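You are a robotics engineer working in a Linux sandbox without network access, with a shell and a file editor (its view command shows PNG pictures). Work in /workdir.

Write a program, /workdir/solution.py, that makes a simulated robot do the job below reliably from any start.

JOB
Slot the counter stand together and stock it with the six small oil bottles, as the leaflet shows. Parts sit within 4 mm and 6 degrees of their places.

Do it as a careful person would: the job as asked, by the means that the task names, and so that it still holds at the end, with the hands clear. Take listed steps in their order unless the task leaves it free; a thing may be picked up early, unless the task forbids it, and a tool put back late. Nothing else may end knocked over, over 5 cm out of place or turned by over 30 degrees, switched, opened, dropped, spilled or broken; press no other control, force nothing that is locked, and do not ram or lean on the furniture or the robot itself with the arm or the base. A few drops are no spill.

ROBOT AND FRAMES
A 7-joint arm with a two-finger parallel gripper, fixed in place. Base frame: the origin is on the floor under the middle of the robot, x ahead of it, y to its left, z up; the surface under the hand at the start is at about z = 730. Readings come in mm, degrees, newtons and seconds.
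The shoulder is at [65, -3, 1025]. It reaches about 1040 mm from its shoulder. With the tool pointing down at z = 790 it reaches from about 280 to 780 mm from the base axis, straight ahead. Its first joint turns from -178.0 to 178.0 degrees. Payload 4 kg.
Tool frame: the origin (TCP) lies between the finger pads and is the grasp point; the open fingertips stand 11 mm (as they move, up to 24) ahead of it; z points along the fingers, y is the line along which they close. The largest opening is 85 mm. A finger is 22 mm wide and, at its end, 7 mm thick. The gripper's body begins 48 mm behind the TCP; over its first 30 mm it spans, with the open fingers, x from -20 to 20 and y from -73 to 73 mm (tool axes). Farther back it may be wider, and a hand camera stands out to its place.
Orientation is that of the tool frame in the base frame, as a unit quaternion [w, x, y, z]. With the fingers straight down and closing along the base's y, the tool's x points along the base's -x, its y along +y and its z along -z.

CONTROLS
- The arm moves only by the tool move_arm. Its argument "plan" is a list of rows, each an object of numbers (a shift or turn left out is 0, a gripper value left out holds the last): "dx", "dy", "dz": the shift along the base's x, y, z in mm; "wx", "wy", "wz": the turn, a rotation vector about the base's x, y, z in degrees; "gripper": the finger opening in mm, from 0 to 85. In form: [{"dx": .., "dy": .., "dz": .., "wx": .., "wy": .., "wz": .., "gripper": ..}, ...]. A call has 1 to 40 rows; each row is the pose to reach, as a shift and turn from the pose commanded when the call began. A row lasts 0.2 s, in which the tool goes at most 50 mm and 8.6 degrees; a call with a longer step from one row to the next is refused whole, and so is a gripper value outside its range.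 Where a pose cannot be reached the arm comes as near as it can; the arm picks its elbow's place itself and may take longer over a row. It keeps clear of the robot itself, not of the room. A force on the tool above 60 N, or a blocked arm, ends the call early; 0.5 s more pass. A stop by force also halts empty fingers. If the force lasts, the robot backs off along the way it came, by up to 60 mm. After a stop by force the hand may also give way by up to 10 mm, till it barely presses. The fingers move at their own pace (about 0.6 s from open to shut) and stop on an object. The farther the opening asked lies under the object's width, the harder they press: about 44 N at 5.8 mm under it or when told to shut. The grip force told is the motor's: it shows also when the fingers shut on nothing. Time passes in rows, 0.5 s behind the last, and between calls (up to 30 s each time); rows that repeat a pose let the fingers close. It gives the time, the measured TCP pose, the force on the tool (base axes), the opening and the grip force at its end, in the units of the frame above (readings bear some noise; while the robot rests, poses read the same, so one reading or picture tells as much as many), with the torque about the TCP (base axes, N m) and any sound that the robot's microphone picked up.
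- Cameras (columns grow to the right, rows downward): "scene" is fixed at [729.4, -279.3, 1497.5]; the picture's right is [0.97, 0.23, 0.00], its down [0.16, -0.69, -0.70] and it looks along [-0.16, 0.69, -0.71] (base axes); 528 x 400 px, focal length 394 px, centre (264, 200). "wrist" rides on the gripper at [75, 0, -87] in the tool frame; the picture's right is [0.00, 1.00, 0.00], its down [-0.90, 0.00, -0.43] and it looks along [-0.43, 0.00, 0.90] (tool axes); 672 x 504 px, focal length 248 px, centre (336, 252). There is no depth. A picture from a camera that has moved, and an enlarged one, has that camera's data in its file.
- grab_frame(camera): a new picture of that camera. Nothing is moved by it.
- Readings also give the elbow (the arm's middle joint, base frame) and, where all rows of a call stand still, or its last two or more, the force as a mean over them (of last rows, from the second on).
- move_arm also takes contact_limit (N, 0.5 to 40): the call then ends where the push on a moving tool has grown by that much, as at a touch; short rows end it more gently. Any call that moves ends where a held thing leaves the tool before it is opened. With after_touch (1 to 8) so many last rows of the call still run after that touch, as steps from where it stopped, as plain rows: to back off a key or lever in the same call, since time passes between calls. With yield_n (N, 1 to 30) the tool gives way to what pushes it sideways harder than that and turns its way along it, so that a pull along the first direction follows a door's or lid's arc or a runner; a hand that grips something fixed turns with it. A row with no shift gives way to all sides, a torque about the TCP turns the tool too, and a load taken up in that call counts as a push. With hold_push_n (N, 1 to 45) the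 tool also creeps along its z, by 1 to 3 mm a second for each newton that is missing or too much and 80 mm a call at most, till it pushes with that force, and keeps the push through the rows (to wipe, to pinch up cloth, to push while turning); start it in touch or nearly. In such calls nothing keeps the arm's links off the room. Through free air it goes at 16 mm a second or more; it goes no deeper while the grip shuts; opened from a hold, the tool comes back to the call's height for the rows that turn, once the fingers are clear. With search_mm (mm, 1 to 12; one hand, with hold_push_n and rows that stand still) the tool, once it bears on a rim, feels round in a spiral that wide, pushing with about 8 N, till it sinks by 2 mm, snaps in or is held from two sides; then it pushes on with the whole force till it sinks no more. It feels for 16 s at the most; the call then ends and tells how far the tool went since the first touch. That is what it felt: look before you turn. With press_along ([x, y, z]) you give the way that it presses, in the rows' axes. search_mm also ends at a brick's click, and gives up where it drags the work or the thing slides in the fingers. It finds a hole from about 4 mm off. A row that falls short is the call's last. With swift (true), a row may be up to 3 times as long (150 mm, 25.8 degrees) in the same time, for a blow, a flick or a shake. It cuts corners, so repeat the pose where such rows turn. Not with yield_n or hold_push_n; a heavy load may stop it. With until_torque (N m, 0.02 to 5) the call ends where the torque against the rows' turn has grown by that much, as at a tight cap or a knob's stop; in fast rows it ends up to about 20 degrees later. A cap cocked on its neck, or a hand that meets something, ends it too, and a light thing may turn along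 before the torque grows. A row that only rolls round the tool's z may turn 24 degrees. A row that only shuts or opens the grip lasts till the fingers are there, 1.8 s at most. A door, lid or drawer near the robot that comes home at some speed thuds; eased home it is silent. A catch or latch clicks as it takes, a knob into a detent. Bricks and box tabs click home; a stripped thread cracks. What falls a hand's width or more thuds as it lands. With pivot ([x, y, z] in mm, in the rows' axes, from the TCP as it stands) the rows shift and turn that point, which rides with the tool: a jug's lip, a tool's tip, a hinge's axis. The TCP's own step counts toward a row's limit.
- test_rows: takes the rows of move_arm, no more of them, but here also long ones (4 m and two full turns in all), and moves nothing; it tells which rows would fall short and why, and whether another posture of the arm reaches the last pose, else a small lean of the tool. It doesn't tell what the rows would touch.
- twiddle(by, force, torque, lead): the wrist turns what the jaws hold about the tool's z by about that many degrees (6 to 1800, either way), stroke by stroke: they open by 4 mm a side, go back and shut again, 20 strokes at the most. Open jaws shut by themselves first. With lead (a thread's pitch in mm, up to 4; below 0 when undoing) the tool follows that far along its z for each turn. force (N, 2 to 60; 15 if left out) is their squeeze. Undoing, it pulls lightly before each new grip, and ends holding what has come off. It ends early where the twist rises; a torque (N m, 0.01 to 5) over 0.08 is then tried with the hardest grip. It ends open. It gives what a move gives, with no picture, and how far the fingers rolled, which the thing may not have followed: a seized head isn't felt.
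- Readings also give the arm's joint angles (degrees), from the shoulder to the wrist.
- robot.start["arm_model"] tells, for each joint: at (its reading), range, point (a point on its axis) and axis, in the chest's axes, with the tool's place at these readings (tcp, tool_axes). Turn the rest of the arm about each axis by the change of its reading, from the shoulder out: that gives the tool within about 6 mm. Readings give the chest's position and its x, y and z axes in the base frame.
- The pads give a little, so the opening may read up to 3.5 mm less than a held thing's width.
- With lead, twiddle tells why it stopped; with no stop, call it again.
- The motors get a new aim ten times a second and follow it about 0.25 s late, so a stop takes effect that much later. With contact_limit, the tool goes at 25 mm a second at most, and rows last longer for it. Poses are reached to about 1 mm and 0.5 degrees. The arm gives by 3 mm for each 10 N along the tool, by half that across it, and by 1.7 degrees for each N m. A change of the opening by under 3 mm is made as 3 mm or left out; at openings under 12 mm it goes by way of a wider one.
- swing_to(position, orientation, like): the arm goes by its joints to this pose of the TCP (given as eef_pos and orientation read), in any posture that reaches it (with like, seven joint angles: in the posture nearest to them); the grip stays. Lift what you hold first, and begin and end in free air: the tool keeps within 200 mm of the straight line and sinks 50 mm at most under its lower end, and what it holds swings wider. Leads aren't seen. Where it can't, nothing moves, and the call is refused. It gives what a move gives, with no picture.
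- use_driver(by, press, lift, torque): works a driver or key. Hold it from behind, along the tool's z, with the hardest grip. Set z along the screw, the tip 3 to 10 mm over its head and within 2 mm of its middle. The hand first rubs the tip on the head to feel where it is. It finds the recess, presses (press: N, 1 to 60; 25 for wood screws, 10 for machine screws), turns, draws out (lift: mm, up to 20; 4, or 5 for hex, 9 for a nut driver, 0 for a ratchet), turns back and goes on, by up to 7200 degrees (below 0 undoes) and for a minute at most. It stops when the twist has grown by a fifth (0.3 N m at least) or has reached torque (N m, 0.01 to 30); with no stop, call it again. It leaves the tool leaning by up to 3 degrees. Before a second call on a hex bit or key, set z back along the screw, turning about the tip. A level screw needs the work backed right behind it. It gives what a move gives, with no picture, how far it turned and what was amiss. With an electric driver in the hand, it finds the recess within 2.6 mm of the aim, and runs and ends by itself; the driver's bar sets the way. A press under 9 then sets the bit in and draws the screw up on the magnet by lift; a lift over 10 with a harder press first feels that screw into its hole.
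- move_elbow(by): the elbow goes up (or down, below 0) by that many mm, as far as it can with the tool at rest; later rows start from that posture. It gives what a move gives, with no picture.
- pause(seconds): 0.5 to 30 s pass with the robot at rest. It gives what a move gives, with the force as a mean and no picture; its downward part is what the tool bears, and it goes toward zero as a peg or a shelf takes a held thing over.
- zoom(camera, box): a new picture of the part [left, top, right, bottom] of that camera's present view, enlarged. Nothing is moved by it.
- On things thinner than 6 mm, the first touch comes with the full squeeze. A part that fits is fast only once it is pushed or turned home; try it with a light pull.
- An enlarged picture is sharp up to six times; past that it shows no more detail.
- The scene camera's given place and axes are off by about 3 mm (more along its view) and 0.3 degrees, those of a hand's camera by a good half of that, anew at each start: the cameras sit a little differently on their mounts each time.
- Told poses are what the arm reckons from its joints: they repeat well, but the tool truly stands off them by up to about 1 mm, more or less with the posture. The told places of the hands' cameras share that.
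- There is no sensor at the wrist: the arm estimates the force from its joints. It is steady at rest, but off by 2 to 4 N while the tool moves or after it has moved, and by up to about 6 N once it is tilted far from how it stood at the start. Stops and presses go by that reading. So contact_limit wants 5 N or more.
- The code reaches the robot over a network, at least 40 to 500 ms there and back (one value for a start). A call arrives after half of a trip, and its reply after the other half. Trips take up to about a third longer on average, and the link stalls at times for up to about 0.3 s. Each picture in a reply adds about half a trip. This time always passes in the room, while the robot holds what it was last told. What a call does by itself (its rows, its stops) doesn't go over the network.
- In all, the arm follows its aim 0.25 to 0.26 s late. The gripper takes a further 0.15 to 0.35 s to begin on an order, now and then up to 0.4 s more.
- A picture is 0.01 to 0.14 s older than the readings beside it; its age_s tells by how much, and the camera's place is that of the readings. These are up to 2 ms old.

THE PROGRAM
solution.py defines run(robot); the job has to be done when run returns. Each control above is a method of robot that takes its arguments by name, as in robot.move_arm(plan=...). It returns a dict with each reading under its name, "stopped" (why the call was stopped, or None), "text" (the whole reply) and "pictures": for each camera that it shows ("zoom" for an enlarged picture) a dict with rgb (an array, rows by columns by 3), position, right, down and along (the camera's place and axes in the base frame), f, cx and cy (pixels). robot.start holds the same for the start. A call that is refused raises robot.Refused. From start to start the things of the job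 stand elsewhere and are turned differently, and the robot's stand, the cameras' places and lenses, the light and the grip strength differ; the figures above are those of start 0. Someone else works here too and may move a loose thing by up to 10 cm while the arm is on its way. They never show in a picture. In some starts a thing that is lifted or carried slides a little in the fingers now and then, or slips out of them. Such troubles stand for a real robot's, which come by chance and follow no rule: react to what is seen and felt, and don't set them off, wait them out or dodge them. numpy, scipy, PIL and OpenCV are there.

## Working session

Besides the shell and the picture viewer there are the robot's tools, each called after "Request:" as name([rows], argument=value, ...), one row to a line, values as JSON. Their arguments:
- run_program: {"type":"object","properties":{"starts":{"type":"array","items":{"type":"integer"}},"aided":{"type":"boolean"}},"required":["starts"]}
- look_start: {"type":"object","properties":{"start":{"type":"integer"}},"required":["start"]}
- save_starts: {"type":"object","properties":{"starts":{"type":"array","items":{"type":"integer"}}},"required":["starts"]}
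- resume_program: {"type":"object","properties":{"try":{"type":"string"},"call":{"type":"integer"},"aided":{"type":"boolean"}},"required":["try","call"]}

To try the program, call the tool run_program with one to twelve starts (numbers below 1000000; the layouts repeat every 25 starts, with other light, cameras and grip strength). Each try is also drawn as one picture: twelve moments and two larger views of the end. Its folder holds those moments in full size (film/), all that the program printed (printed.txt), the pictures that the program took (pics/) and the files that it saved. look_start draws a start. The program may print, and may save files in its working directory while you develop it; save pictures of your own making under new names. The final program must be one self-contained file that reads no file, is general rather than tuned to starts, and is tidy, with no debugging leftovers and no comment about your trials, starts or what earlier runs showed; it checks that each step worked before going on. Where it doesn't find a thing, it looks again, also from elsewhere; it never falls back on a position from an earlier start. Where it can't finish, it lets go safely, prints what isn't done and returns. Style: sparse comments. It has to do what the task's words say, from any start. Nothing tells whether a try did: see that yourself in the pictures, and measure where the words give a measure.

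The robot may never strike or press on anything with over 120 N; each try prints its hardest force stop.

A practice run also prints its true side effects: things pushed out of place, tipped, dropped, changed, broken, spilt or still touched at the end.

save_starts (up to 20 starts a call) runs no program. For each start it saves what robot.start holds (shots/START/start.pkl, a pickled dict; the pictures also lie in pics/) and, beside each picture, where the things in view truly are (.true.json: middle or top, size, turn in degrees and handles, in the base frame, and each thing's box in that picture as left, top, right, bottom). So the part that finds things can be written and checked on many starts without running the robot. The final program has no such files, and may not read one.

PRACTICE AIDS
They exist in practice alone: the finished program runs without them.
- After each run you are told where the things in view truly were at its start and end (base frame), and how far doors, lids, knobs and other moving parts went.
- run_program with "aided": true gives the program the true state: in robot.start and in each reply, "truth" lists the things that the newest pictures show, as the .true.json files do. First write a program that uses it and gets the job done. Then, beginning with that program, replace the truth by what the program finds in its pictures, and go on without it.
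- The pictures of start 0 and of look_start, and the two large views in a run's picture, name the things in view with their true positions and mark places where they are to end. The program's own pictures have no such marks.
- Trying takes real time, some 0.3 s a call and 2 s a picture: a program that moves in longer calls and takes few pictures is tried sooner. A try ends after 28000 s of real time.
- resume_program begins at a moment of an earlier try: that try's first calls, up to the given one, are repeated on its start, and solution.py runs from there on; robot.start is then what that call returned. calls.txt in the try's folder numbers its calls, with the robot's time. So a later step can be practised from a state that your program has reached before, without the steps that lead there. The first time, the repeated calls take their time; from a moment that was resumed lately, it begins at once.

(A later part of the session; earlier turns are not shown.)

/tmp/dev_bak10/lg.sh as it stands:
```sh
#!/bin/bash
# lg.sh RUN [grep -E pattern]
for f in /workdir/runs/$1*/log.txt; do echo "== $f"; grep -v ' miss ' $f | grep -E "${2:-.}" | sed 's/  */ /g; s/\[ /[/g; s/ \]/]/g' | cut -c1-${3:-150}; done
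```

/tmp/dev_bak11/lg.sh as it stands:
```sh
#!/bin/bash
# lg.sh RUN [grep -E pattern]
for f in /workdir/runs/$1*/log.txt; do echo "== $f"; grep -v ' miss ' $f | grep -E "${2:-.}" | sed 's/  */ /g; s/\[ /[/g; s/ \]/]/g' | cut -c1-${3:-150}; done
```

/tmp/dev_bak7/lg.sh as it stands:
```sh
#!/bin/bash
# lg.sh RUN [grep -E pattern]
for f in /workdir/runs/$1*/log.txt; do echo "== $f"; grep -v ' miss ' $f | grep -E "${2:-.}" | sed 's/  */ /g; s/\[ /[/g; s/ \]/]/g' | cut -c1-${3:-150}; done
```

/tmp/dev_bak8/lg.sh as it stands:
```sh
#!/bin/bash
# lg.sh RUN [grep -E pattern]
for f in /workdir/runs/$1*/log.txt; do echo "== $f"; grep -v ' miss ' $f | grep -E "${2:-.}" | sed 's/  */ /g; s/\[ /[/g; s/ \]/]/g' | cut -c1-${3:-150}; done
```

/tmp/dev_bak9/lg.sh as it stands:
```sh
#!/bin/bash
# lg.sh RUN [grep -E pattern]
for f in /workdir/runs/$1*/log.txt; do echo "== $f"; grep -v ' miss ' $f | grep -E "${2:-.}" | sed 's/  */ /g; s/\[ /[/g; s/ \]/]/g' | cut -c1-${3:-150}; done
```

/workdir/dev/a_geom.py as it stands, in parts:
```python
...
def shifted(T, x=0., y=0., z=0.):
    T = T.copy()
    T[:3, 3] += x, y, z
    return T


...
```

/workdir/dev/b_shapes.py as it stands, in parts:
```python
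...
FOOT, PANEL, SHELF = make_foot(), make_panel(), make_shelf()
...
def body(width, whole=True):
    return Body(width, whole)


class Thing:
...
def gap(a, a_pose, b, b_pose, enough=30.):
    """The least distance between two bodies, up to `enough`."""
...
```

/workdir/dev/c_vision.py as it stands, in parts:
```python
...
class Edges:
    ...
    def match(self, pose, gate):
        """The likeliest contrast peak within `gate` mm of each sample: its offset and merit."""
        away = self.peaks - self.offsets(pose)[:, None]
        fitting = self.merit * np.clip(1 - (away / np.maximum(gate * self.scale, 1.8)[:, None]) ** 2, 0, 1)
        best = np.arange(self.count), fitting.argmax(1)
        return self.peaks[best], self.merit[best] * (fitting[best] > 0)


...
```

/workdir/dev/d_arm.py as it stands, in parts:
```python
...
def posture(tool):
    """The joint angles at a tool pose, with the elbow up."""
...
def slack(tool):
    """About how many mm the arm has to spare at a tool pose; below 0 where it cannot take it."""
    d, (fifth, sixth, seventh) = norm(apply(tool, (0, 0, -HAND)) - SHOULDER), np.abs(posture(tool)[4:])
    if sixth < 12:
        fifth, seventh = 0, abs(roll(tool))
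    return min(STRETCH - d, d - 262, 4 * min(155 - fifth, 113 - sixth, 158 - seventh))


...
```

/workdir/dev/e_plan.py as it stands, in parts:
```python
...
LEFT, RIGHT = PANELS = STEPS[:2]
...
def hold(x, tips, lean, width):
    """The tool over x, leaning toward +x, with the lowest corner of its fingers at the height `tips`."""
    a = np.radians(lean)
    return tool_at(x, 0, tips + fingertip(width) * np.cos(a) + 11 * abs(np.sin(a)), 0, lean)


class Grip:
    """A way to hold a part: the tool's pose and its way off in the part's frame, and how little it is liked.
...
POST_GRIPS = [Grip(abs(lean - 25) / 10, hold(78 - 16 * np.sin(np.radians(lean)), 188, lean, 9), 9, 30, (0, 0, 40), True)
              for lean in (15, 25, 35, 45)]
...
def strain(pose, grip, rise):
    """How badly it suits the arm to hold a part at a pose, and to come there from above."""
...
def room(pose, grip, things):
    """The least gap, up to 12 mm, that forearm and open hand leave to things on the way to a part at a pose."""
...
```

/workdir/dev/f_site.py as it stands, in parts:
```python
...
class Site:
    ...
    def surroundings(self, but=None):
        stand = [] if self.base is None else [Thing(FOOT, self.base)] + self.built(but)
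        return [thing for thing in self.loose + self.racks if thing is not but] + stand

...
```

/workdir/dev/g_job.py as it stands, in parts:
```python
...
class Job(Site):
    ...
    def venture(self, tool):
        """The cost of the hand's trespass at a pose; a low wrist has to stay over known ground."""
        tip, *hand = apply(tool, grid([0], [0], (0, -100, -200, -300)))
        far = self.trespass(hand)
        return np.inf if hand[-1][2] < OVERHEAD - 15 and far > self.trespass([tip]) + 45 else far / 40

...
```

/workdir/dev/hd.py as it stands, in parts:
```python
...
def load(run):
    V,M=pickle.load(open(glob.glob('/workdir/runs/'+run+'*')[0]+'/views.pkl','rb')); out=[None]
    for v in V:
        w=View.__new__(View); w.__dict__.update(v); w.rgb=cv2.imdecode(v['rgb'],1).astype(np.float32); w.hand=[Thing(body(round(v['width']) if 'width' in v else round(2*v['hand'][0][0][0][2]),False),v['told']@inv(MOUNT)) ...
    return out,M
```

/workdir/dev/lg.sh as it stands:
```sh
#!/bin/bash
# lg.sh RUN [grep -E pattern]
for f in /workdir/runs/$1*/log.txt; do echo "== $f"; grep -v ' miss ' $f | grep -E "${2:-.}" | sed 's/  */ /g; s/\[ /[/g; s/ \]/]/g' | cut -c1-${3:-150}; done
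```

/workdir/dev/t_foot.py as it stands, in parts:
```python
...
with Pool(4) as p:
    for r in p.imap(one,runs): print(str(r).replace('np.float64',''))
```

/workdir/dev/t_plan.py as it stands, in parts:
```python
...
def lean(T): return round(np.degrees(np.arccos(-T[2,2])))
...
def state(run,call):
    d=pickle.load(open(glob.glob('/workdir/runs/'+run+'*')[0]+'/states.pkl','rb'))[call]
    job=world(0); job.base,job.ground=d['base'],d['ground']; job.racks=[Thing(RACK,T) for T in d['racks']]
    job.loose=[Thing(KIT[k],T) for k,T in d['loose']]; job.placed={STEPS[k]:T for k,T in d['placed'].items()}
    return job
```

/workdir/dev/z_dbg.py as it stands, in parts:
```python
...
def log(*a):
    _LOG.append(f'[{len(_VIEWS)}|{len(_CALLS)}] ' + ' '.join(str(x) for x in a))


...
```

```bash
cd /workdir; dev/lg.sh 047 'stage|lean \[|plumbed|swept|centred|pushed|CAUGHT|TROUBLE|slid|sits (shelf|cross)' 200 | head -120; sed -n 1,200p dev/z_dbg.py | grep -n "def built_truth" -A16
```

```text
== /workdir/runs/047_start23/log.txt
[14|54] stage seat side panel 1
[20|80] pushed [0.01 -0.25 -1.14 -0.11 -0.25 0.05] [2.4 -0.8 0.2] [0.1, 0.12, 0.0]
[21|85] lean [0.0] si(-95,842)t0
[21|85] stage seat side panel 1
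[27|111] pushed [0.12 0.33 -0.92 0.17 -0.14 0.33] [2.1 -2.4 -0.5] [0.15, 0.05, 0.1]
[28|116] lean [0.0, 0.1] si(-95,841)t0 si(97,842)t0
[28|116] stage seat cross brace 1
[34|142] swept [-2.87 -0.24 20.9] [-1.4 -0.9 0.9]
[34|143] swept [-3.85 -0.14 16.81] [-0.4 -0.4 1.7]
[34|144] swept [-4.31 0.19 15.78] [-1.5 -2.5 -0.6]
[34|145] swept [-2.89 -0.35 14.63] [2.4 1.3 -3.5]
[34|146] swept [-1.43 0.03 1.11] [-2.5 -3.3 7.7]
[34|150] centred [-1.04 -0.01 1.03] [3.5 2.4 3.4]
[35|155] sits cross brace [-1.27 0. 1.82 0.85 0.01 0.01] 0.99 err [0.6 -0.7 -0.8] tilt 0
[35|155] lean [-2.5, -2.0] si(-99,842)t3 si(92,842)t2 cr(-1,786)t0
[36|168] plumbed 0 [-0.34 -1.71 1.03] [0.2 1.6 8.8]
[37|173] sits cross brace [-0.98 0.23 1.81 1.28 0.05 0.02] 0.99 err [0.5 -0.7 -0.8] tilt 1
[38|176] sits cross brace [-0.99 0.18 1.97 1.2 0.05 0.08] 0.98 err [0.4 -0.7 -1.] tilt 1
[38|176] lean [-2.3, -0.6] si(-98,842)t2 si(95,842)t1 cr(-1,786)t1
[39|189] plumbed 0 [-1.47 0.47 -0.06] [2.9 -2.2 5.2]
[40|194] sits cross brace [-0.95 0.32 1.75 1.45 0.04 0.] 0.99 err [0.4 -0.8 -0.7] tilt 1
[41|197] sits cross brace [-0.98 0.27 1.66 1.3 0.05 0.04] 0.98 err [0.4 -0.7 -0.6] tilt 1
[41|197] lean [-2.2, -0.4] si(-98,842)t2 si(95,842)t0 cr(-1,786)t1
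[42|207] plumbed 0 [-0.81 -0.65 -0.25] [0.8 -2.2 4.7]
[43|212] sits cross brace [-0.99 0.33 1.67 1.49 0.01 0.02] 0.99 err [0.4 -0.5 -0.7] tilt 1
[44|215] sits cross brace [-1. 0.37 1.59 1.48 0.04 0.03] 0.99 err [0.4 -0.6 -0.6] tilt 1
[44|215] lean [-2.2, -0.4] si(-98,842)t2 si(95,842)t0 cr(-1,786)t1
[44|215] stage drag shelf [-14.93 1.41 0.] 12 lean 20
[48|241] stage drag shelf [-27.68 35.48 0.] 12 lean 20
[52|267] stage seat shelf 3
[58|295] pushed [-0.21 -0.22 2.75 -0.04 0.34 0.09] [0.9 -1.4 1.7] [-0.09, 0.18, -0.07]
[59|300] sits cross brace [-0.47 0.14 1.79 1.57 0.05 -0.] 0.99 err [1.3 -0.3 -0.8] tilt 1
[59|300] sits shelf [-1.28 -0.27 2.66 0.2 1.26 -0.05] 0.74 err [0.6 -0.8 -0.6] tilt 1
[59|300] lean [-1.0, 0.3] si(-96,842)t1 si(96,842)t0 cr(1,786)t1 bo(-1,772)t1
[60|310] plumbed 0 [-1.43 -0.37 -0.62] [1.8 -2.7 6.1]
[61|315] sits cross brace [-0.48 0.26 1.68 1.7 0.1 0.03] 0.98 err [0.3 -1.3 -0.6] tilt 1
[61|315] sits shelf [-1.38 -0.3 2.78 0.34 1.35 0.01] 0.75 err [0.5 -1. -0.8] tilt 1
[62|318] sits cross brace [-0.54 0.22 1.76 1.72 0.08 0.02] 0.99 err [0.4 -1.2 -0.7] tilt 1
[62|318] sits shelf [-1.35 -0.28 2.74 0.36 1.35 0.01] 0.75 err [0.5 -1. -0.7] tilt 1
[62|318] lean [-1.0, 0.0] si(-96,842)t1 si(96,842)t0 cr(-0,786)t1 bo(-1,772)t1
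[63|324] sits cross brace [-0.56 0.24 1.36 1.46 0.07 0.02] 0.99 err [0.6 -1.2 -0.3] tilt 1
[63|324] sits shelf [-1.37 -0.25 2.51 0.27 1.37 0.02] 0.72 err [0.7 -1. -0.5] tilt 1
[63|324] lean [-1.0, 0.0] si(-96,842)t1 si(96,842)t0 cr(0,786)t1 bo(-1,772)t1
[64|330] sits cross brace [-0.47 0.17 1.56 1.57 0.06 -0.04] 0.99 err [0.5 -1.1 -0.5] tilt 1
[64|330] sits shelf [-1.38 -0.25 2.46 0.24 1.3 -0.01] 0.74 err [0.6 -1. -0.4] tilt 1
[64|330] lean [-1.0, 0.0] si(-96,842)t1 si(96,842)t0 cr(0,786)t1 bo(-1,772)t1
[64|330] stage seat shelf 1
[70|358] pushed [0.26 -0.11 2.27 -0.13 0.45 0.18] [0.3 -1. -1.1] [0.26, -0.02, -0.12]
[71|363] sits cross brace [0.08 -0.27 0. 0. 0. 0.02] 0.0 err [0.8 -0.7 1.] tilt 1
[71|363] sits shelf [-0.98 -0.32 2.46 0.27 1.18 -0.04] 0.72 err [1. -0.5 -0.4] tilt 1
[71|363] sits shelf [-0.73 -0.17 1.97 -0.02 1.27 0.02] 0.82 err [0.7 -1.5 0.] tilt 1
[71|363] lean [0.4, 0.4] si(-94,842)t0 si(96,842)t0 cr(1,786)t1 bo(0,772)t1 bo(0,814)t1
[71|363] stage seat green rail 1
[77|391] pushed [-0.66 -0.24 -0.43 -0.13 0.45 -0.11] [1.1 -1.8 -1.2] [0.23, -0.07, -0.02]
[78|396] sits cross brace [0.06 -0.32 0. 0. 0. -0.02] 0.0 err [0.7 -0.8 2.] tilt 1
[78|396] sits shelf [-0.98 -0.34 2.55 0.43 1.28 -0.06] 0.73 err [0.9 -0.5 -0.5] tilt 1
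[78|396] sits shelf [-0.6 -0.24 2.02 0.28 1.25 -0.02] 0.92 err [0.5 -1.5 -0.] tilt 1
[78|396] lean [0.5, 0.1] si(-94,842)t0 si(96,842)t0 cr(1,787)t1 gr(1,838)t0 bo(0,772)t1 bo(0,814)t1
[78|396] stage seat yellow rail 1
[84|424] pushed [0.19 0.01 0.38 0.03 -0.08 0.26] [0.8 -0.8 0.7] [0.27, -0.03, -0.1]
[85|429] sits cross brace [0.02 -0.3 0. 0. 0. 0.04] 0.0 err [0.8 -0.7 2.] tilt 1
[85|429] sits shelf [-0.88 -0.28 2.4 -0.69 1.39 0.11] 0.79 err [0.9 -0.7 -0.4] tilt 1
[85|429] sits shelf [-0.66 -0.24 2. 0.34 1.22 0.02] 0.98 err [0.7 -1.4 0.] tilt 1
[85|429] lean [0.4, -0.2] si(-94,842)t0 si(96,841)t0 cr(1,787)t1 ye(1,796)t0 gr(1,838)t0 bo(0,772)t1 bo(0,814)t1
[85|429] stage seat green bottle 1
[89|452] pushed [-0.51 0.13 -0.3 -0.11 0.25 -0.06] [2.2 -2.3 0.7] [0.23, 0.06, 0.16]
[90|457] sits cross brace [0.13 -0.3 0. 0. 0. 0.06] 0.0 err [0.8 -0.8 1.] tilt 1
[90|457] sits shelf [-0.83 -0.36 2.32 -0.98 1.6 0.21] 0.85 err [1. -0.7 -0.3] tilt 1
[90|457] sits shelf [0.17 -0.24 -0.46 0.57 0.03 0.12] 0.93 err [0.8 -0.8 0.5] tilt 0
[90|457] lean [0.2, -0.0] si(-94,842)t0 si(96,841)t0 cr(1,786)t1 ye(1,796)t0 gr(1,838)t0 bo(0,772)t1 bo(1,812)t0
[90|457] stage seat green bottle 1
[94|480] pushed [0.64 -0.41 0.19 0.03 -0.23 0.16] [0.7 -2.8 -2.5] [0.5, -0.05, -0.04]
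[95|485] sits cross brace [0.17 -0.23 0. 0. 0. 0.04] 0.0 err [0.7 -0.8 1.] tilt 1
[95|485] sits shelf [-0.83 -0.32 2.3 -0.94 1.56 0.18] 0.84 err [0.9 -0.6 -0.3] tilt 1
[95|485] sits shelf [0.16 -0.29 -0.51 0.43 -0.02 0.05] 0.86 err [0.7 -0.7 0.5] tilt 0
[95|485] lean [0.2, -0.0] si(-94,842)t0 si(96,841)t0 cr(1,786)t1 ye(1,796)t0 gr(1,838)t0 bo(0,772)t1 bo(1,812)t0
[95|485] stage seat green bottle 1
[99|508] pushed [-0.21 0.37 -0.39 0.12 0.05 0.32] [3.3 -1.8 -1.3] [0.02, 0.22, -0.11]
[100|513] sits cross brace [0.05 -0.23 0. 0. 0. 0.06] 0.0 err [1. -0.7 1.] tilt 1
[100|513] sits shelf [-0.84 -0.35 2.38 -0.96 1.55 0.21] 0.85 err [1. -0.5 -0.4] tilt 1
[100|513] sits shelf [0.01 -0.21 -0.53 0.41 -0.16 0.01] 0.83 err [1. -0.7 0.5] tilt 0
[100|513] lean [0.2, 0.1] si(-93,842)t0 si(96,841)t0 cr(1,786)t1 ye(1,796)t0 gr(1,838)t0 bo(0,772)t1 bo(1,812)t0
[100|513] stage seat yellow bottle 1
[104|536] pushed [0.23 0.98 3.47 0.2 -0. -0.08] [1.2 -0.8 -2.] [0.07, 0.18, -0.05]
[105|541] sits cross brace [0.14 -0.32 0. 0. 0. 0.05] 0.0 err [0.7 -0.9 1.] tilt 1
[105|541] sits shelf [-0.73 -0.45 2.3 -1.27 1.32 0.18] 0.86 err [0.8 -0.7 -0.3] tilt 1
[105|541] sits shelf [0.02 -0.2 -0.57 0.48 -0.08 0.04] 0.83 err [0.8 -1. 0.6] tilt 0
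[105|541] lean [0.1, 0.1] si(-94,842)t0 si(96,841)t0 cr(1,786)t1 ye(1,796)t0 gr(1,838)t0 bo(0,772)t1 bo(1,812)t0
[105|541] stage seat yellow bottle 1
[109|564] pushed [-1.23 -0.95 2.25 -0.23 0.46 0.33] [1.6 -0.1 -0.9] [-0.07, 0.07, -0.16]
[110|569] sits cross brace [0.12 -0.26 0. 0. 0. 0.04] 0.0 err [1. -0.5 1.] tilt 1
[110|569] sits shelf [-0.73 -0.35 1.95 -0.85 0.99 0.06] 0.95 err [1.1 -0.3 0.1] tilt 1
[110|569] sits shelf [-0.01 -0.18 -0.7 0.42 -0.1 -0.01] 0.86 err [1.1 -0.5 0.7] tilt 0
[110|569] lean [0.2, 0.1] si(-93,842)t0 si(96,841)t0 cr(1,786)t1 ye(2,796)t0 gr(1,838)t0 bo(0,772)t1 bo(1,812)t0
[110|569] stage seat yellow bottle 1
[114|592] pushed [-1.17 -0.17 0.43 -0.12 0.27 -0.05] [2.5 1.1 -1.3] [-0.24, 0.27, -0.11]
[115|597] sits cross brace [0.03 -0.22 0. 0. 0. 0.07] 0.0 err [0.7 -0.7 1.] tilt 1
[115|597] sits shelf [-0.77 -0.31 1.92 -0.73 0.93 0.03] 0.93 err [0.8 -0.5 0.1] tilt 1
[115|597] sits shelf [-0.03 -0.2 -0.57 0.39 -0.11 -0.01] 0.82 err [0.8 -0.7 0.6] tilt 0
[115|597] lean [0.3, 0.1] si(-94,842)t0 si(96,841)t0 cr(1,786)t1 ye(1,796)t0 gr(1,838)t0 bo(0,772)t1 bo(1,812)t0
[115|597] stage seat sign board 1
[121|625] pushed [-0.63 -0.44 -0.67 -0.27 0.56 -0.15] [-1.8 -3.2 12.5] [0.37, 0.03, -0.09]
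[122|631] sits cross brace [0.15 -0.29 0. 0. 0. 0.06] 0.0 err [0.7 -1.1 1.] tilt 1
[122|631] sits shelf [-0.14 -0.32 1.63 -0.99 0.54 0.08] 0.97 err [0.2 -1. 0.4] tilt 1
[122|631] sits shelf [0.02 -0.12 -0.34 0.6 -0.39 -0.09] 0.84 err [0.8 -1.2 0.3] tilt 0
[122|631] lean [0.4, 0.2] si(-94,842)t0 si(96,842)t0 cr(1,786)t1 ye(1,796)t0 gr(1,838)t0 si(1,947)t1 bo(0,772)t1 bo(1,812)t0
[125|640] sits cross brace [-0.16 -0.19 1.07 0.07 0.02 0.08] 0.75 err [1.1 -0.9 -0.1] tilt 1
[125|640] sits shelf [-0.14 -0.3 1.56 -1.05 0.63 0.12] 0.96 err [0.3 -0.8 0.4] tilt 1
[125|640] sits shelf [-0.02 -0.03 -0.26 -0.84 -0.14 0.04] 0.88 err [1. -1.2 0.2] tilt 0
[125|640] lean [0.5, 0.2] si(-94,842)t0 si(96,842)t0 cr(1,786)t1 ye(1,796)t0 gr(1,838)t0 si(1,947)t1 bo(0,772)t1 bo(1,812)t0
[141|691] sits cross brace [-0.26 -0.52 1.87 0.26 -0.09 0.05] 0.68 err [1.3 -0.6 -0.9] tilt 1
[141|691] sits shelf [-0.1 -0.41 1.72 -1.2 0.56 0.08] 0.97 err [0.3 -0.7 0.3] tilt 1
[141|691] sits shelf [-0.21 -0.08 -0.49 -0.37 -0.43 -0.05] 0.82 err [1.2 -1.1 0.5] tilt 0
[141|691] lean [0.5, 0.2] si(-94,842)t0 si(96,842)t0 cr(1,786)t1 ye(1,796)t0 gr(1,838)t0 si(1,947)t1 bo(0,772)t1 bo(1,812)t0
[141|691] stage lodged yellow bottle 2
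[143|708] pushed [-0.33 0.01 0.28 0.01 -0.05 -0.36] [-0.1 -0.3 -1.3] [-0.04, -0.17, -0.26]
[144|713] sits cross brace [0.06 -0.29 0. 0. 0. 0.05] 0.0 err [0.4 -0.9 1.] tilt 1
[144|713] sits shelf [-0.18 -0.24 -0.05 -0.82 -0.41 -0.02] 0.97 err [0.1 -0.9 0.] tilt 0
[144|713] sits shelf [-0.03 -0.06 -0.51 0.49 -0.28 0.01] 0.84 err [0.6 -1.1 0.5] tilt 0
81:def built_truth(job):
82-    out = []
83-    for t in _TRUTH[-1]:
84-        p = apply(inv(job.base), t['centre'])
85-        if t['name'] in _NAMES and t['name'] != 'stand foot' and 'bottle' not in t['name'][-6:] and abs(p[0]) < 125 and abs(p[1]) < 95:
86-            out.append(f"{t['name'][:2]}({p[0]:.0f},{t['centre'][2]:.0f})t{t['tilt']}")
87-    return ' '.join(out)
```

```bash
cd /workdir; python - <<'E'
import re,glob
import numpy as np
for f in sorted(glob.glob('runs/0[34]*/log.txt')):
    if not re.match(r'runs/0(3[5-9]|4[2-7])',f): continue
    L=open(f).read().split('\n'); out=[]
    for i,l in enumerate(L):
        if re.search(r'stage (seat|lodged) shelf',l):
            p=s=None
            for m in L[i+1:]:
                if 'stage' in m or 'TROUBLE' in m: break
                if 'pushed' in m: p=[float(x) for x in re.search(r'\[([^\]|]*)\]',m.split('pushed')[1])[1].split()]
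                if 'sits shelf' in m: s=[float(x) for x in re.search(r'\[([^\]|]*)\]',m.split('shelf')[1])[1].split()]
                if 'lean [' in m: break
            if p and s: out.append(f'{p[2]:.1f}>{s[2]:.1f}/{s[4]:.1f}')
    print(f[5:-8],*out)
E
cat > /tmp/t1.py <<'E'
__name__='x'
exec(open('/workdir/dev/t_plan.py').read())
d=pickle.load(open('/workdir/runs/047_start23/states.pkl','rb')); print(sorted(d))
job=state('047_start23',sorted(d)[3])
for panel in PANELS:
    thing=Thing(PANEL,job.base@job.placed[panel])
    for g in POST_GRIPS:
        T=thing.pose@g.tool
        print(lean(T),round(slack(T)),round(slack(shifted(T,z=25))),strain(thing.pose,g,25),job.venture(T),room(thing.pose,g,job.surroundings(panel)),posture(T).round())
E
python /tmp/t1.py
```

```text
035_start25 0.1>0.7/0.1 -0.2>-0.2/-0.0
035_start29 0.1>0.0/-0.0 -0.3>-0.3/-0.1
035_start31 -0.1>0.6/0.2 0.4>-0.3/0.1
035_start32 -4.1>0.4/-0.1 2.6>1.8/-1.3
035_start33 0.2>-0.0/-0.1 0.0>-0.6/-0.0
036_start50 0.2>0.5/0.0 0.2>0.1/0.0
036_start57 -0.1>0.4/-0.2 0.0>-0.0/-0.0
036_start58 -0.0>0.1/0.0
036_start59 0.1>0.2/0.3
036_start60 0.2>0.3/-0.1 0.5>-0.1/-0.1
036_start61 0.0>0.2/-0.4 0.1>-0.7/-0.3
038_start61
039_start12 -0.3>0.1/0.1 0.1>-0.3/-0.1
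039_start13 0.5>-0.3/0.1 0.7>-0.7/0.1
039_start14
039_start15 0.3>-0.1/0.2 3.1>1.4/1.3
039_start16 -0.0>1.1/-0.1 2.7>2.8/-1.4
039_start17 0.2>0.2/0.1 0.1>0.1/0.1
042_start18 0.2>0.4/0.1 0.1>-0.3/0.1
042_start19 -0.0>0.2/-0.0 0.2>-0.3/-0.1
042_start20 0.1>0.1/-0.0 0.1>-0.6/0.0
042_start21 -1.8>0.4/0.0 0.1>0.1/-0.1
042_start22 0.2>-0.2/0.1 0.1>-0.4/0.1
042_start39 0.0>0.4/0.3 0.3>-0.2/0.0
043_start100 0.2>0.1/0.2 0.5>-0.4/-0.0
043_start101 -0.8>-0.1/-0.1 0.6>-0.1/-0.0
043_start102 0.2>0.2/0.2 0.2>-0.4/-0.0
043_start103 -0.1>0.2/-0.2 -0.6>0.2/-0.0
043_start104 0.2>0.5/-0.0 2.5>2.4/1.0
043_start105 -0.0>0.3/0.0 -0.3>-0.7/0.1
044_start26
044_start27
044_start28
044_start31
045_start39
045_start58 -0.5>0.2/0.1
045_start59 0.6>0.6/0.2 -0.5>-0.2/0.2
047_start23 2.8>2.7/1.3 2.3>2.0/1.3
[54, 85, 116, 215, 241, 267, 330, 363, 396, 429, 457, 485, 513, 541, 569, 597, 691]
15 -33 -41 inf 0.0 12.0 [ 42.  73.   0.   0.  16. 108. -80.]
25 -25 -32 inf 0.0 12.0 [ 47.  74.   0.   0.  26. 106. -81.]
35 -18 -24 inf 0.0 12.0 [ 51.  76.   0.   0.  36. 105. -83.]
45 -12 -17 inf 0.0 12.0 [ 54.  79.   0.   0.  46. 104. -85.]
15 159 148 0.6178594391761757 0.0 12.0 [ 40.  33.   0.  81.  16.  66. -89.]
25 170 160 0.6201254993921071 0.0 12.0 [  46.   34.    0.   83.   28.   66. -101.]
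35 179 170 0.6222190114430084 0.0 12.0 [  52.   36.    0.   85.   38.   68. -112.]
45 146 157 0.6240748482528289 0.0 12.0 [  57.   39.    0.   87.   47.   71. -122.]
```

Request:
look_start(start=23)

```text
time: 0.0
eef_pos: [302.7, 338.9, 1075.1]
orientation: [0.0, 0.0, 1.0, 0.0]
force: [0.0, 0.0, 0.0]
torque: [0.0, 0.0, 0.0]
gripper_width: 85.1
grasp_force: 0.1
joint angles: [52.9, 14.6, -1.7, 84.0, 0.4, 81.3, 125.4]
elbow: [128.1, 81.2, 1432.0]
chest position: [0.1, -0.1, 1025.0]
chest axes: [[1.0, 0.0, 0.0], [0.0, 1.0, 0.0], [0.0, 0.0, 1.0]]
pictures: runs/048_start23/pics/000_scene.png, runs/048_start23/pics/000_wrist.png
```

View /workdir/runs/048_start23/pics/000_scene.png

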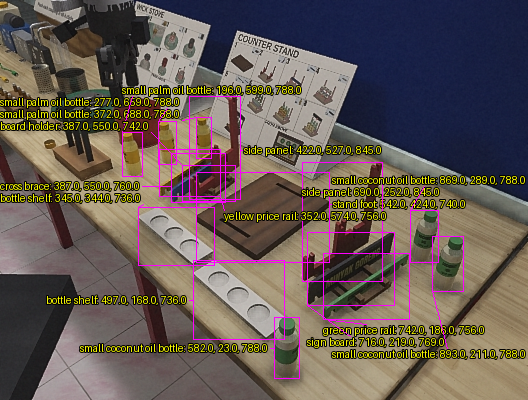

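```bash
cd /workdir; ls runs/048_start23/pics; cat runs/048_start23/pics/000_scene.json | head -c 1500; echo; python - <<'E'
import json
d=json.load(open('/workdir/shots/0/pics/000_scene.true.json'))
tr=d if isinstance(d,list) else d.get('things',d)
for t in tr:
    if t['name'] in('stand foot','side panel'): print(t)
E
```

```text
000_scene.json
000_scene.png
000_wrist.json
000_wrist.png
{"position": [556.4, -407.6, 1394.8], "right": [0.9999, 0.0116, 0.0], "down": [0.007, -0.5974, -0.8019], "along": [-0.0093, 0.8019, -0.5974], "f": 453.6, "cx": 264.0, "cy": 200.0, "age_s": 0.101}
{'name': 'stand foot', 'centre': [587.0, 397.0, 740.0], 'size': [250.0, 190.0, 20.0], 'yaw': -54.0, 'tilt': 0, 'foot_top_z': [730.0, 750.0], 'box': [222, 174, 329, 266]}
{'name': 'side panel', 'centre': [444.0, 526.0, 845.0], 'size': [9.0, 178.0, 207.0], 'yaw': -34.0, 'tilt': 0, 'foot_top_z': [742.0, 949.0], 'box': [205, 100, 257, 187]}
{'name': 'side panel', 'centre': [686.0, 240.0, 845.0], 'size': [9.0, 178.0, 207.0], 'yaw': -55.0, 'tilt': 0, 'foot_top_z': [742.0, 949.0], 'box': [263, 196, 348, 283]}
```

```bash
cd /workdir; python - <<'E'
import json,glob,numpy as np
for s in range(18):
    d=json.load(open(f'/workdir/shots/{s}/pics/000_scene.true.json'))
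    tr=d if isinstance(d,list) else d.get('things',d)
    for t in tr:
        if t['name']=='stand foot': print(s,t['centre'][:2],t['size'][:2],t['yaw'],round(np.degrees(np.arctan2(t['centre'][1],t['centre'][0]))))
E
ls runs/046_start23/pics | head -24; python - <<'E'
import cv2,glob,numpy as np
fs=sorted(glob.glob('/workdir/runs/046_start23/pics/*zoom.png'))[:4]
im=[cv2.resize(cv2.imread(f),(640,480)) for f in fs]
cv2.imwrite('/tmp/m.png',np.vstack([np.hstack(im[:2]),np.hstack(im[2:])]))
E
```

```text
0 [587.0, 397.0] [250.0, 190.0] -54.0 34
1 [508.0, 387.0] [250.0, 190.0] -37.0 37
2 [499.0, 319.0] [250.0, 190.0] -55.0 33
3 [515.0, 273.0] [250.0, 190.0] 149.0 28
4 [599.0, 266.0] [250.0, 190.0] -137.0 24
5 [615.0, 373.0] [250.0, 190.0] -43.0 31
6 [502.0, 337.0] [250.0, 190.0] -50.0 34
7 [558.0, 303.0] [250.0, 190.0] -44.0 29
8 [581.0, 236.0] [250.0, 190.0] -42.0 22
9 [464.0, 381.0] [250.0, 190.0] -43.0 39
10 [489.0, 307.0] [250.0, 190.0] -40.0 32
11 [613.0, 274.0] [250.0, 190.0] -50.0 24
12 [671.0, 258.0] [250.0, 190.0] -42.0 21
13 [592.0, 363.0] [250.0, 190.0] 47.0 32
14 [610.0, 346.0] [250.0, 190.0] -45.0 30
15 [543.0, 353.0] [250.0, 190.0] 45.0 33
16 [527.0, 269.0] [250.0, 190.0] -45.0 27
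17 [474.0, 312.0] [250.0, 190.0] -141.0 33
000_scene.json
000_scene.png
000_wrist.json
000_wrist.png
007_wrist.json
007_wrist.png
011_wrist.json
011_wrist.png
016_zoom.json
016_zoom.png
020_zoom.json
020_zoom.png
024_zoom.json
024_zoom.png
027_zoom.json
027_zoom.png
031_zoom.json
031_zoom.png
035_wrist.json
035_wrist.png
038_wrist.json
038_wrist.png
042_wrist.json
042_wrist.png
```

View /tmp/m.png

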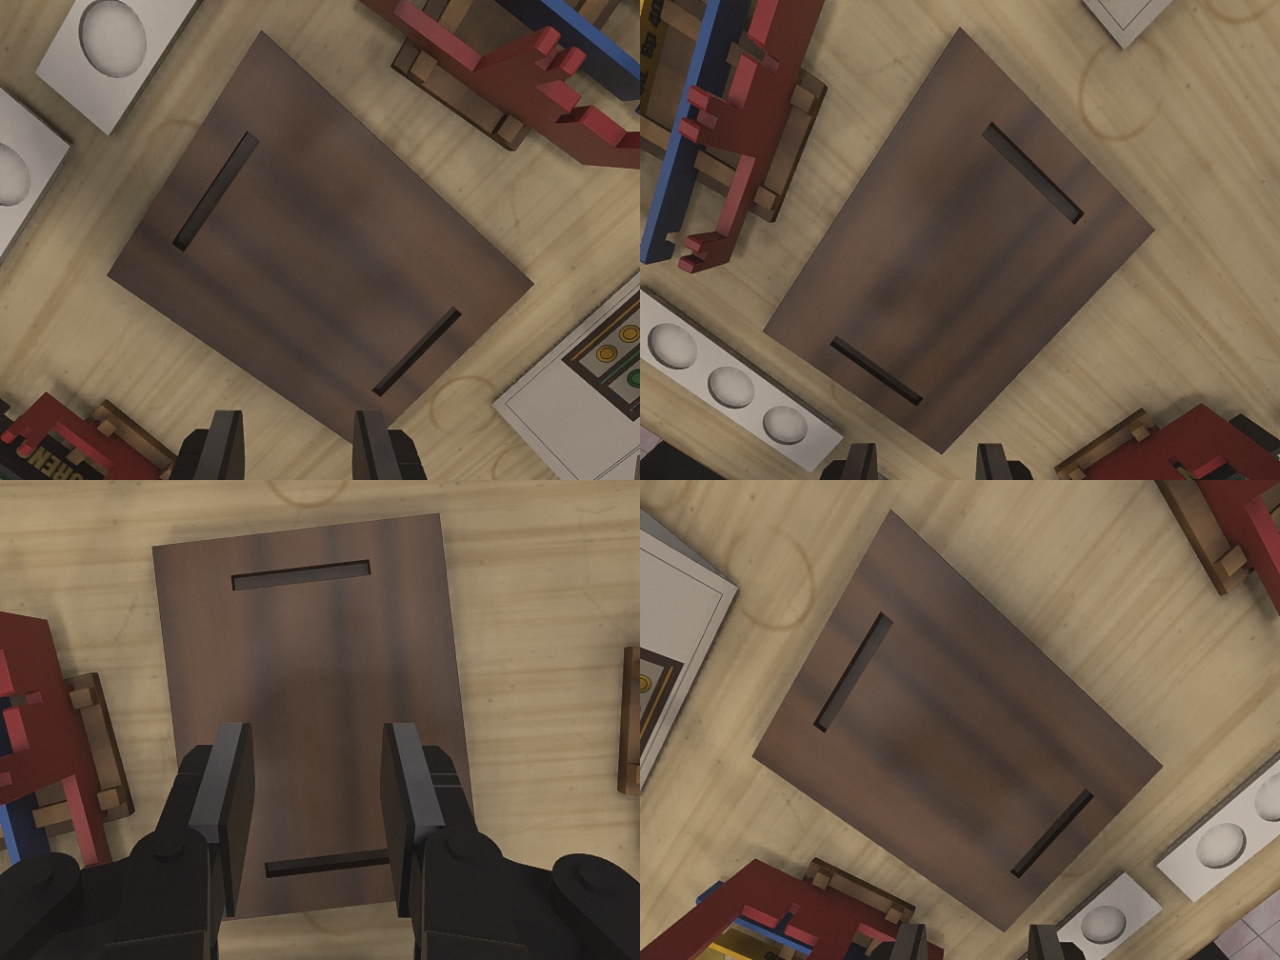

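```bash
cd /workdir; for r in 035_start32 039_start15 039_start16 043_start104 047_start23; do python - $r <<'E'
import sys,re
L=open(f'/workdir/runs/{sys.argv[1]}/log.txt').read().split('\n')
idx=[i for i,l in enumerate(L) if 'stage seat shelf' in l]
print('==',sys.argv[1])
for i in (idx[-1:] if '047' not in sys.argv[1] else idx[-2:]):
    print(re.sub(' +',' ',[l for l in L[:i] if 'lean [' in l][-1])[:150])
    for m in L[i+1:]:
        if 'stage' in m: break
        if re.search('eased|pushed|CAUGHT|lean \[|in hand|  stand',m): print(re.sub(' +',' ',m)[:150])
        if 'lean [' in m: break
E
done 2>/dev/null
```

```text
== 035_start32
[48|220] lean [-0.0, -0.2] si(-97,842)t0 si(94,841)t0 cr(-1,786)t0 bo(-0,770)t0
[53|240] in hand [-0.19 -0.16 0.37 -0.13 0.45 0.05] 0.94 err [ 0.3 1.2 -0.5] tilt 0
[54|241] stand [-1.33 0.2 0. 0. 0. 0.05] 0.88
[54|243] eased 1.4 [ 0.36 0.37 36.37] lag 1.0 [ 0.4 -2. -0.9] False
[54|244] eased 1.4 [ 0.54 -0.24 30.47] lag 3.1 [1.6 2.1 2. ] False
[54|245] eased 1.4 [0.69 0.05 9.87] lag 2.5 [ 0.5 -1.7 2.2] False
[54|246] eased 1.4 [0.6 0.02 6.27] lag 2.9 [0. 1.6 2.2] False
[54|247] eased 1.4 [1.06 0.08 4.07] lag 4.1 [1.1 0.9 3.4] False
[54|248] CAUGHT shelf [ 1.06 -0.06 4.07]
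[56|251] in hand [ 0.02 -0.02 -0.03 0.06 -0.01 0.02] 0.94 err [-0.1 0.4 0. ] tilt 1
[56|252] pushed [ 1.17 0.04 2.59 0.01 -0.55 0.09] [ 0.7 0.3 -0.8] [-0.18, 0.13, 0.11]
[57|257] lean [0.1, 0.0] si(-96,841)t0 si(95,842)t0 cr(-1,786)t0 bo(-1,770)t0 bo(1,814)t1
== 039_start15
[50|224] lean [1.0, 0.2] 
[55|244] in hand [ 0.17 -0.27 0.23 0.05 0.25 0.05] 0.94 
[56|245] stand [ 0.19 0.51 0. 0. 0. -0.14] 0.94
[56|247] eased 1.4 [-0.3 0.25 36.79] lag 1.4 [-2.7 -0.7 1.5] False
[56|248] eased 1.4 [-0.93 0.05 30.29] lag 2.9 [ 2.5 -0.3 3.3] False
[56|249] eased 1.4 [-0.59 0.35 10.09] lag 2.7 [-1.9 -2.7 2.8] False
[56|250] eased 1.4 [-0.3 -0.06 5.69] lag 2.3 [ 3.1 -1.4 3. ] False
[56|251] eased 1.4 [-1.14 0.03 3.69] lag 3.7 [-2.2 -1.5 5.4] False
[56|252] pushed [-0.16 0.06 3.09 -0.02 -0.22 0.02] [-0.1 -1.1 0.8] [0.27, 0.05, 0.11]
[57|257] lean [1.0, 0.5] 
== 039_start16
[44|185] lean [0.0, -0.3] 
[49|205] in hand [-0.07 0.06 -0.06 -0. 0.47 -0.11] 0.94 
[50|206] stand [-0.33 0.26 0. 0. 0. -0.06] 0.85
[50|208] eased 1.4 [ 0.25 -0.03 36.33] lag 0.9 [-2.4 -3.3 4.5] False
[50|209] eased 1.4 [-0.01 -1.2 26.73] lag -0.7 [ 0.3 -0.3 1.5] False
[50|210] eased 1.4 [ 0.78 -0.32 10.73] lag 3.3 [-1.9 -3. 6.3] False
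[50|211] eased 1.4 [ 0.53 -0.44 6.13] lag 2.7 [-0.5 -0.3 5.1] False
[50|212] eased 1.4 [ 0.27 -0.2 4.03] lag 4.0 [-1.4 -1.7 7.7] False
[50|213] CAUGHT shelf [ 0.21 -0.31 4.13]
[52|216] in hand [ 0.06 -0.03 0.12 0.13 0.24 0.03] 0.94 
[52|217] pushed [ 0.69 -0.3 2.69 0.3 -0.52 0.07] [-2.3 -1.8 1.8] [0.09, -0.33, 0.04]
[53|222] lean [0.3, -0.0] 
== 043_start104
[46|202] lean [0.3, -0.2] 
[51|222] in hand [0.12 0.04 0.67 0.12 0.38 0.05] 0.94 
[52|223] stand [ 0.13 0.19 0. 0. 0. -0.06] 0.79
[52|225] eased 1.4 [-0.67 0.49 35.11] lag -0.3 [-3.1 2. 0. ] False
[52|226] eased 1.4 [-1.06 0.1 30.02] lag 2.6 [0.5 1.3 3.5] False
[52|227] eased 1.4 [-1.3 0.4 9.11] lag 1.7 [-4.7 1.5 5.6] False
[52|228] eased 1.4 [-0.54 0.13 5.51] lag 2.1 [0.4 2.1 4.2] False
[52|229] eased 1.4 [-0.98 0.23 3.42] lag 3.4 [-2.4 0.7 5.4] False
[52|230] pushed [-0.85 0.24 2.52 -0.06 0.46 0.09] [-3.6 0.6 0.7] [-0.09, -0.56, -0.07]
[53|235] lean [0.4, 0.1] 
== 047_start23
[44|215] lean [-2.2, -0.4] si(-98,842)t2 si(95,842)t0 cr(-1,786)t1
[57|287] in hand [ 0.3 -0.44 0.56 -0.07 0.35 0.08] 0.97 err [-0.7 1. 0.1] tilt 0
[58|288] stand [ 0.08 0.26 0. 0. 0. -0.04] 0.9
[58|290] eased 1.4 [-0.36 0.6 34.64] lag -0.8 [ 1.3 -1.4 -2.9] False
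[58|291] eased 1.4 [ 0.28 -0.32 29.45] lag 2.0 [ 2.2 -1.5 0.5] False
[58|292] eased 1.4 [-0.38 -0.17 9.25] lag 1.8 [-0.7 -1.2 4. ] False
[58|293] eased 1.4 [-0.96 -0.08 4.75] lag 1.3 [ 3.4 -0.6 3.1] False
[58|294] eased 1.4 [-0.65 -0.24 3.75] lag 3.7 [-0.1 -2.7 6.1] False
[58|295] pushed [-0.21 -0.22 2.75 -0.04 0.34 0.09] [ 0.9 -1.4 1.7] [-0.09, 0.18, -0.07]
[59|300] lean [-1.0, 0.3] si(-96,842)t1 si(96,842)t0 cr(1,786)t1 bo(-1,772)t1
[64|330] lean [-1.0, 0.0] si(-96,842)t1 si(96,842)t0 cr(0,786)t1 bo(-1,772)t1
[69|350] in hand [ 0.13 -0.02 0.07 0.07 0.43 -0. ] 0.96 err [-1.1 1. 0. ] tilt 0
[70|351] stand [ 0.16 0.33 0. 0. 0. -0.06] 0.87
[70|353] eased 1.4 [-0.13 0.08 36.06] lag 0.7 [ 0.2 -2.1 0.8] False
[70|354] eased 1.4 [ 0.69 -0.28 30.07] lag 2.7 [ 3.4 -1.4 2.3] False
[70|355] eased 1.4 [-0.42 0.19 9.06] lag 1.7 [-0.7 -0.9 2.5] False
[70|356] eased 1.4 [ 0.33 -0.23 5.36] lag 2.0 [2.3 0.3 2.1] False
[70|357] eased 1.4 [-0.31 -0.13 3.47] lag 3.5 [ 1.9 -0.5 3.1] False
[70|358] pushed [ 0.26 -0.11 2.27 -0.13 0.45 0.18] [ 0.3 -1. -1.1] [0.26, -0.02, -0.12]
[71|363] lean [0.4, 0.4] si(-94,842)t0 si(96,842)t0 cr(1,786)t1 bo(0,772)t1 bo(0,814)t1
```

```bash
cd /workdir; cat dev/mkres.py dev/p_resume.py dev/build.py; cat dev/p_three.py; ls runs/0{35_start32,39_start15,39_start16,43_start104}/states.pkl
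```

```text
import sys,pickle,glob,re
d=glob.glob('/workdir/runs/'+sys.argv[1]+'*')[0]
S=pickle.load(open(d+'/states.pkl','rb')); st=S[int(sys.argv[2])]
V,_=pickle.load(open(d+'/views.pkl','rb'))
lens=[float(v) for v in re.findall(r'lens \[(.*?)\]',open(d+'/log.txt').read())[-1].split()[:6]]
open('/workdir/dev/p_state.py','w').write(f"_STATE={pickle.dumps(st)!r}\n_LENS={lens}\n_WOOD={[float(v) for v in V[-1]['wood']]}\n")
print(sorted(S))
def _work_from(self):
    import re
    d = pickle.loads(_STATE)
    self.base, self.ground = d['base'], d['ground']
    self.racks = [Thing(RACK, T) for T in d['racks']]
    self.loose = [Thing(KIT[k], T) for k, T in d['loose']]
    self.placed = {STEPS[k]: T for k, T in d['placed'].items()}
    self.lens, self.wood = twist(_LENS), np.array(_WOOD)
_init0 = Job.__init__
def _init(self, robot):
    robot.start = dict(robot.grab_frame(camera='wrist'), **{k: v for k, v in robot.pause(seconds=.5).items() if k != 'pictures'})
    _init0(self, robot)
Job.__init__ = _init
Job.find_foot = _work_from
_stock0 = Job.take_stock
def _stock(self):
    Job.take_stock = _stock0
Job.take_stock = _stock
import sys,re
D='/workdir/dev/'
s=''.join(open(D+n).read() for n in ('a_geom.py','b_shapes.py','c_vision.py','d_arm.py','e_plan.py','f_site.py','g_job.py'))
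if len(sys.argv)>1 and sys.argv[1]=='final':
    s=''.join(l for l in s.splitlines(True) if not l.rstrip().endswith('#dbg'))
else:
    s+=open(D+'z_dbg.py').read()
    for p in sys.argv[1:]: s+='\n\n'+open(D+p).read()
s=re.sub(r'\n{4,}','\n\n\n',s)
open('/workdir/solution.py','w').write(s)
compile(s,'solution.py','exec'); print(len(s.splitlines()),'lines')
PATIENCE = 5
_adv = Job.advance
def adv(self, seat):
    if seat is STEPS[3]:
        raise SystemExit
    return _adv(self, seat)
Job.advance = adv
_run0 = run
def run(robot):
    try:
        _run0(robot)
    except SystemExit:
        pass
runs/035_start32/states.pkl
runs/039_start15/states.pkl
runs/039_start16/states.pkl
runs/043_start104/states.pkl
```

```bash
cd /workdir; cat > /tmp/t1.py <<'E'
__name__='x'
exec(open('/workdir/dev/t_plan.py').read())
for call in (215,597):
  job=state('047_start23',call); panel=LEFT; thing=Thing(PANEL,job.base@job.placed[panel])
  for x,z in ((78,188),(78,170),(78,150),(78,130),(0,93)):
    o=[]
    for l in (25,35,45,55,65,75):
        g=Grip(0,hold(x-16*np.sin(np.radians(l)),z,l,9),9,30,(0,0,40),True); T=thing.pose@g.tool
        o.append((l,round(min(slack(T),slack(shifted(T,z=25)))),round(strain(thing.pose,g,25),1),round(room(thing.pose,g,job.surroundings(panel))),round(gap(body(30),g.tool,PANEL,np.eye(4)))))
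    print(call,x,z,*o)
E
python /tmp/t1.py | sed 's/np.float64//g'
```

```text
215 78 188 (25, -32, inf, 12, 10) (35, -24, inf, 12, 10) (45, -17, inf, 12, 10) (55, -12, inf, 12, 10) (65, -8, inf, 12, 10) (75, -7, inf, 12, 10)
215 78 170 (25, -26, inf, 12, 3) (35, -19, inf, 12, 4) (45, -13, inf, 12, 5) (55, -8, inf, 12, 7) (65, -6, inf, 12, 10) (75, -6, inf, 12, 10)
215 78 150 (25, -20, inf, 12, 2) (35, -13, inf, 12, 2) (45, -8, inf, 12, 2) (55, -5, inf, 12, 2) (65, -4, inf, 12, 7) (75, -6, inf, 12, 10)
215 78 130 (25, -14, inf, 12, 0) (35, -8, inf, 12, 2) (45, -4, inf, 12, 2) (55, -2, inf, 12, 2) (65, -2, inf, 12, 7) (75, -7, inf, 12, 10)
215 0 93 (25, -8, inf, 12, 10) (35, -8, inf, 12, 10) (45, -11, inf, 12, 10) (55, -15, inf, 12, 10) (65, -22, inf, 12, 10) (75, -31, inf, 12, 10)
597 78 188 (25, -12, inf, 12, 10) (35, -5, inf, 12, 10) (45, 0, (2.6), 12, 10) (55, 4, (2.3), 12, 10) (65, 6, (3.1), 6, 10) (75, 5, (3.2), 0, 10)
597 78 170 (25, -7, inf, 11, 3) (35, 0, inf, 6, 4) (45, 4, (2.2), 1, 5) (55, 7, (2.0), -2, 7) (65, 7, (2.9), -5, 10) (75, 5, (3.2), -6, 10)
597 78 150 (25, -1, inf, -1, 2) (35, 5, (2.2), -4, 2) (45, 8, (1.8), -6, 2) (55, 10, (1.7), -6, 2) (65, 9, (2.8), -8, 7) (75, 4, (3.3), -10, 10)
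597 78 130 (25, 4, (2.3), -7, 0) (35, 9, (1.8), -10, 2) (45, 12, (1.5), -12, 2) (55, 12, (1.5), -11, 2) (65, 9, (2.7), -11, 7) (75, 3, (3.4), -11, 10)
597 0 93 (25, 9, (1.8), -3, 10) (35, 7, (2.0), -3, 10) (45, 3, (2.4), -3, 10) (55, -3, inf, -3, 10) (65, -12, inf, -4, 10) (75, -23, inf, -2, 10)
```

```bash
cd /workdir; dev/lg.sh 047 'pull|  foot|stage|dragged|touched|pressed|  stand' 140 | head -60
```

```text
== /workdir/runs/047_start23/log.txt
[12|40] foot [0.29 0.44 0. 0. 0. 0.01] 0.99
[12|40] pull [-22.81 -25.21 0.] [] -6.068898600493867
[13|48] foot [-0.03 -1.33 0. 0. 0. -0.09] 0.91
[14|54] foot [1.07 0.22 0. 0. 0. -0.21] 0.99
[14|54] stage seat side panel 1
[20|75] stand [-0.35 -0.67 0. 0. 0. -0.05] 0.96
[21|85] foot [0.61 0.66 0. 0. 0. 0.04] 0.97
[21|85] stage seat side panel 1
[27|106] stand [-0.37 -0.32 0. 0. 0. 0.] 0.97
[28|116] foot [0.31 0.21 0. 0. 0. 0.04] 0.98
[28|116] stage seat cross brace 1
[34|137] stand [0.19 0.28 0. 0. 0. 0.07] 0.96
[35|155] foot [0.4 -0.12 0. 0. 0. -0.13] 0.95
[36|162] stand [-0.36 0.17 0. 0. 0. -0.02] 0.75
[37|173] foot [0.16 -0.18 0. 0. 0. 0.03] 0.96
[38|176] foot [0.03 0. 0. 0. 0. -0.04] 0.98
[39|183] stand [-0.14 0.2 0. 0. 0. 0.06] 0.72
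[40|194] foot [0.13 -0.22 0. 0. 0. -0.02] 0.99
[41|197] foot [0.02 -0.03 0. 0. 0. -0.01] 0.99
[42|204] stand [-0.26 0.13 0. 0. 0. 0.06] 0.73
[43|212] foot [0.32 -0.36 0. 0. 0. -0.07] 0.98
[44|215] foot [0.01 0.02 0. 0. 0. 0.01] 0.99
[44|215] stage drag shelf [-14.93 1.41 0.] 12 lean 20
[44|222] touched [0.2 0.72 -6.15] [-0.1 -0.3 -1.6]
[44|223] pressed [-0.9 -1.1 2.9]
[44|224] dragged [-13.9 2.02 -6.25] [1.8 -1.8 3.3]
[48|241] stage drag shelf [-27.68 35.48 0.] 12 lean 20
[48|248] touched [0.33 0.08 -5.82] [1.2 -0.1 -0.2]
[48|249] pressed [0.8 -0.6 4.3]
[48|250] dragged [-26.77 35.08 -6.02] [1.9 -2.8 2.6]
[52|267] stage seat shelf 3
[58|288] stand [0.08 0.26 0. 0. 0. -0.04] 0.9
[59|300] foot [-0.05 -0.34 0. 0. 0. 0.07] 0.99
[60|307] stand [-0.09 0.29 0. 0. 0. 0.09] 0.72
[61|315] foot [0.31 -0.07 0. 0. 0. -0.12] 0.99
[62|318] foot [-0.09 -0.06 0. 0. 0. 0.] 1.0
[63|324] foot [-0.14 -0.04 0. 0. 0. 0.01] 0.99
[64|330] foot [0.03 -0.02 0. 0. 0. 0.01] 1.0
[64|330] stage seat shelf 1
[70|351] stand [0.16 0.33 0. 0. 0. -0.06] 0.87
[71|363] foot [-0.2 -0.06 0. 0. 0. 0.05] 0.98
[71|363] stage seat green rail 1
[77|384] stand [0.16 -0.13 0. 0. 0. -0.02] 0.88
[78|396] foot [-0.09 0.22 0. 0. 0. 0.05] 0.97
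[78|396] stage seat yellow rail 1
[84|417] stand [0.16 -0.22 0. 0. 0. -0.04] 0.93
[85|429] foot [-0.27 0.19 0. 0. 0. 0.02] 0.96
[85|429] stage seat green bottle 1
[89|448] stand [0.02 -0.29 0. 0. 0. 0.03] 0.64
[90|457] foot [-0.12 0.35 0. 0. 0. -0.05] 0.97
[90|457] stage seat green bottle 1
[94|476] stand [0.37 0.12 0. 0. 0. 0.06] 0.86
[95|485] foot [-0.27 -0.19 0. 0. 0. -0.05] 0.97
[95|485] stage seat green bottle 1
[99|504] stand [-0.25 -0.45 0. 0. 0. -0.05] 0.83
[100|513] foot [0.09 0.34 0. 0. 0. 0.05] 0.97
[100|513] stage seat yellow bottle 1
[104|532] stand [0.43 0.06 0. 0. 0. 0.04] 0.74
[105|541] foot [-0.24 0.23 0. 0. 0. -0.03] 0.97
```

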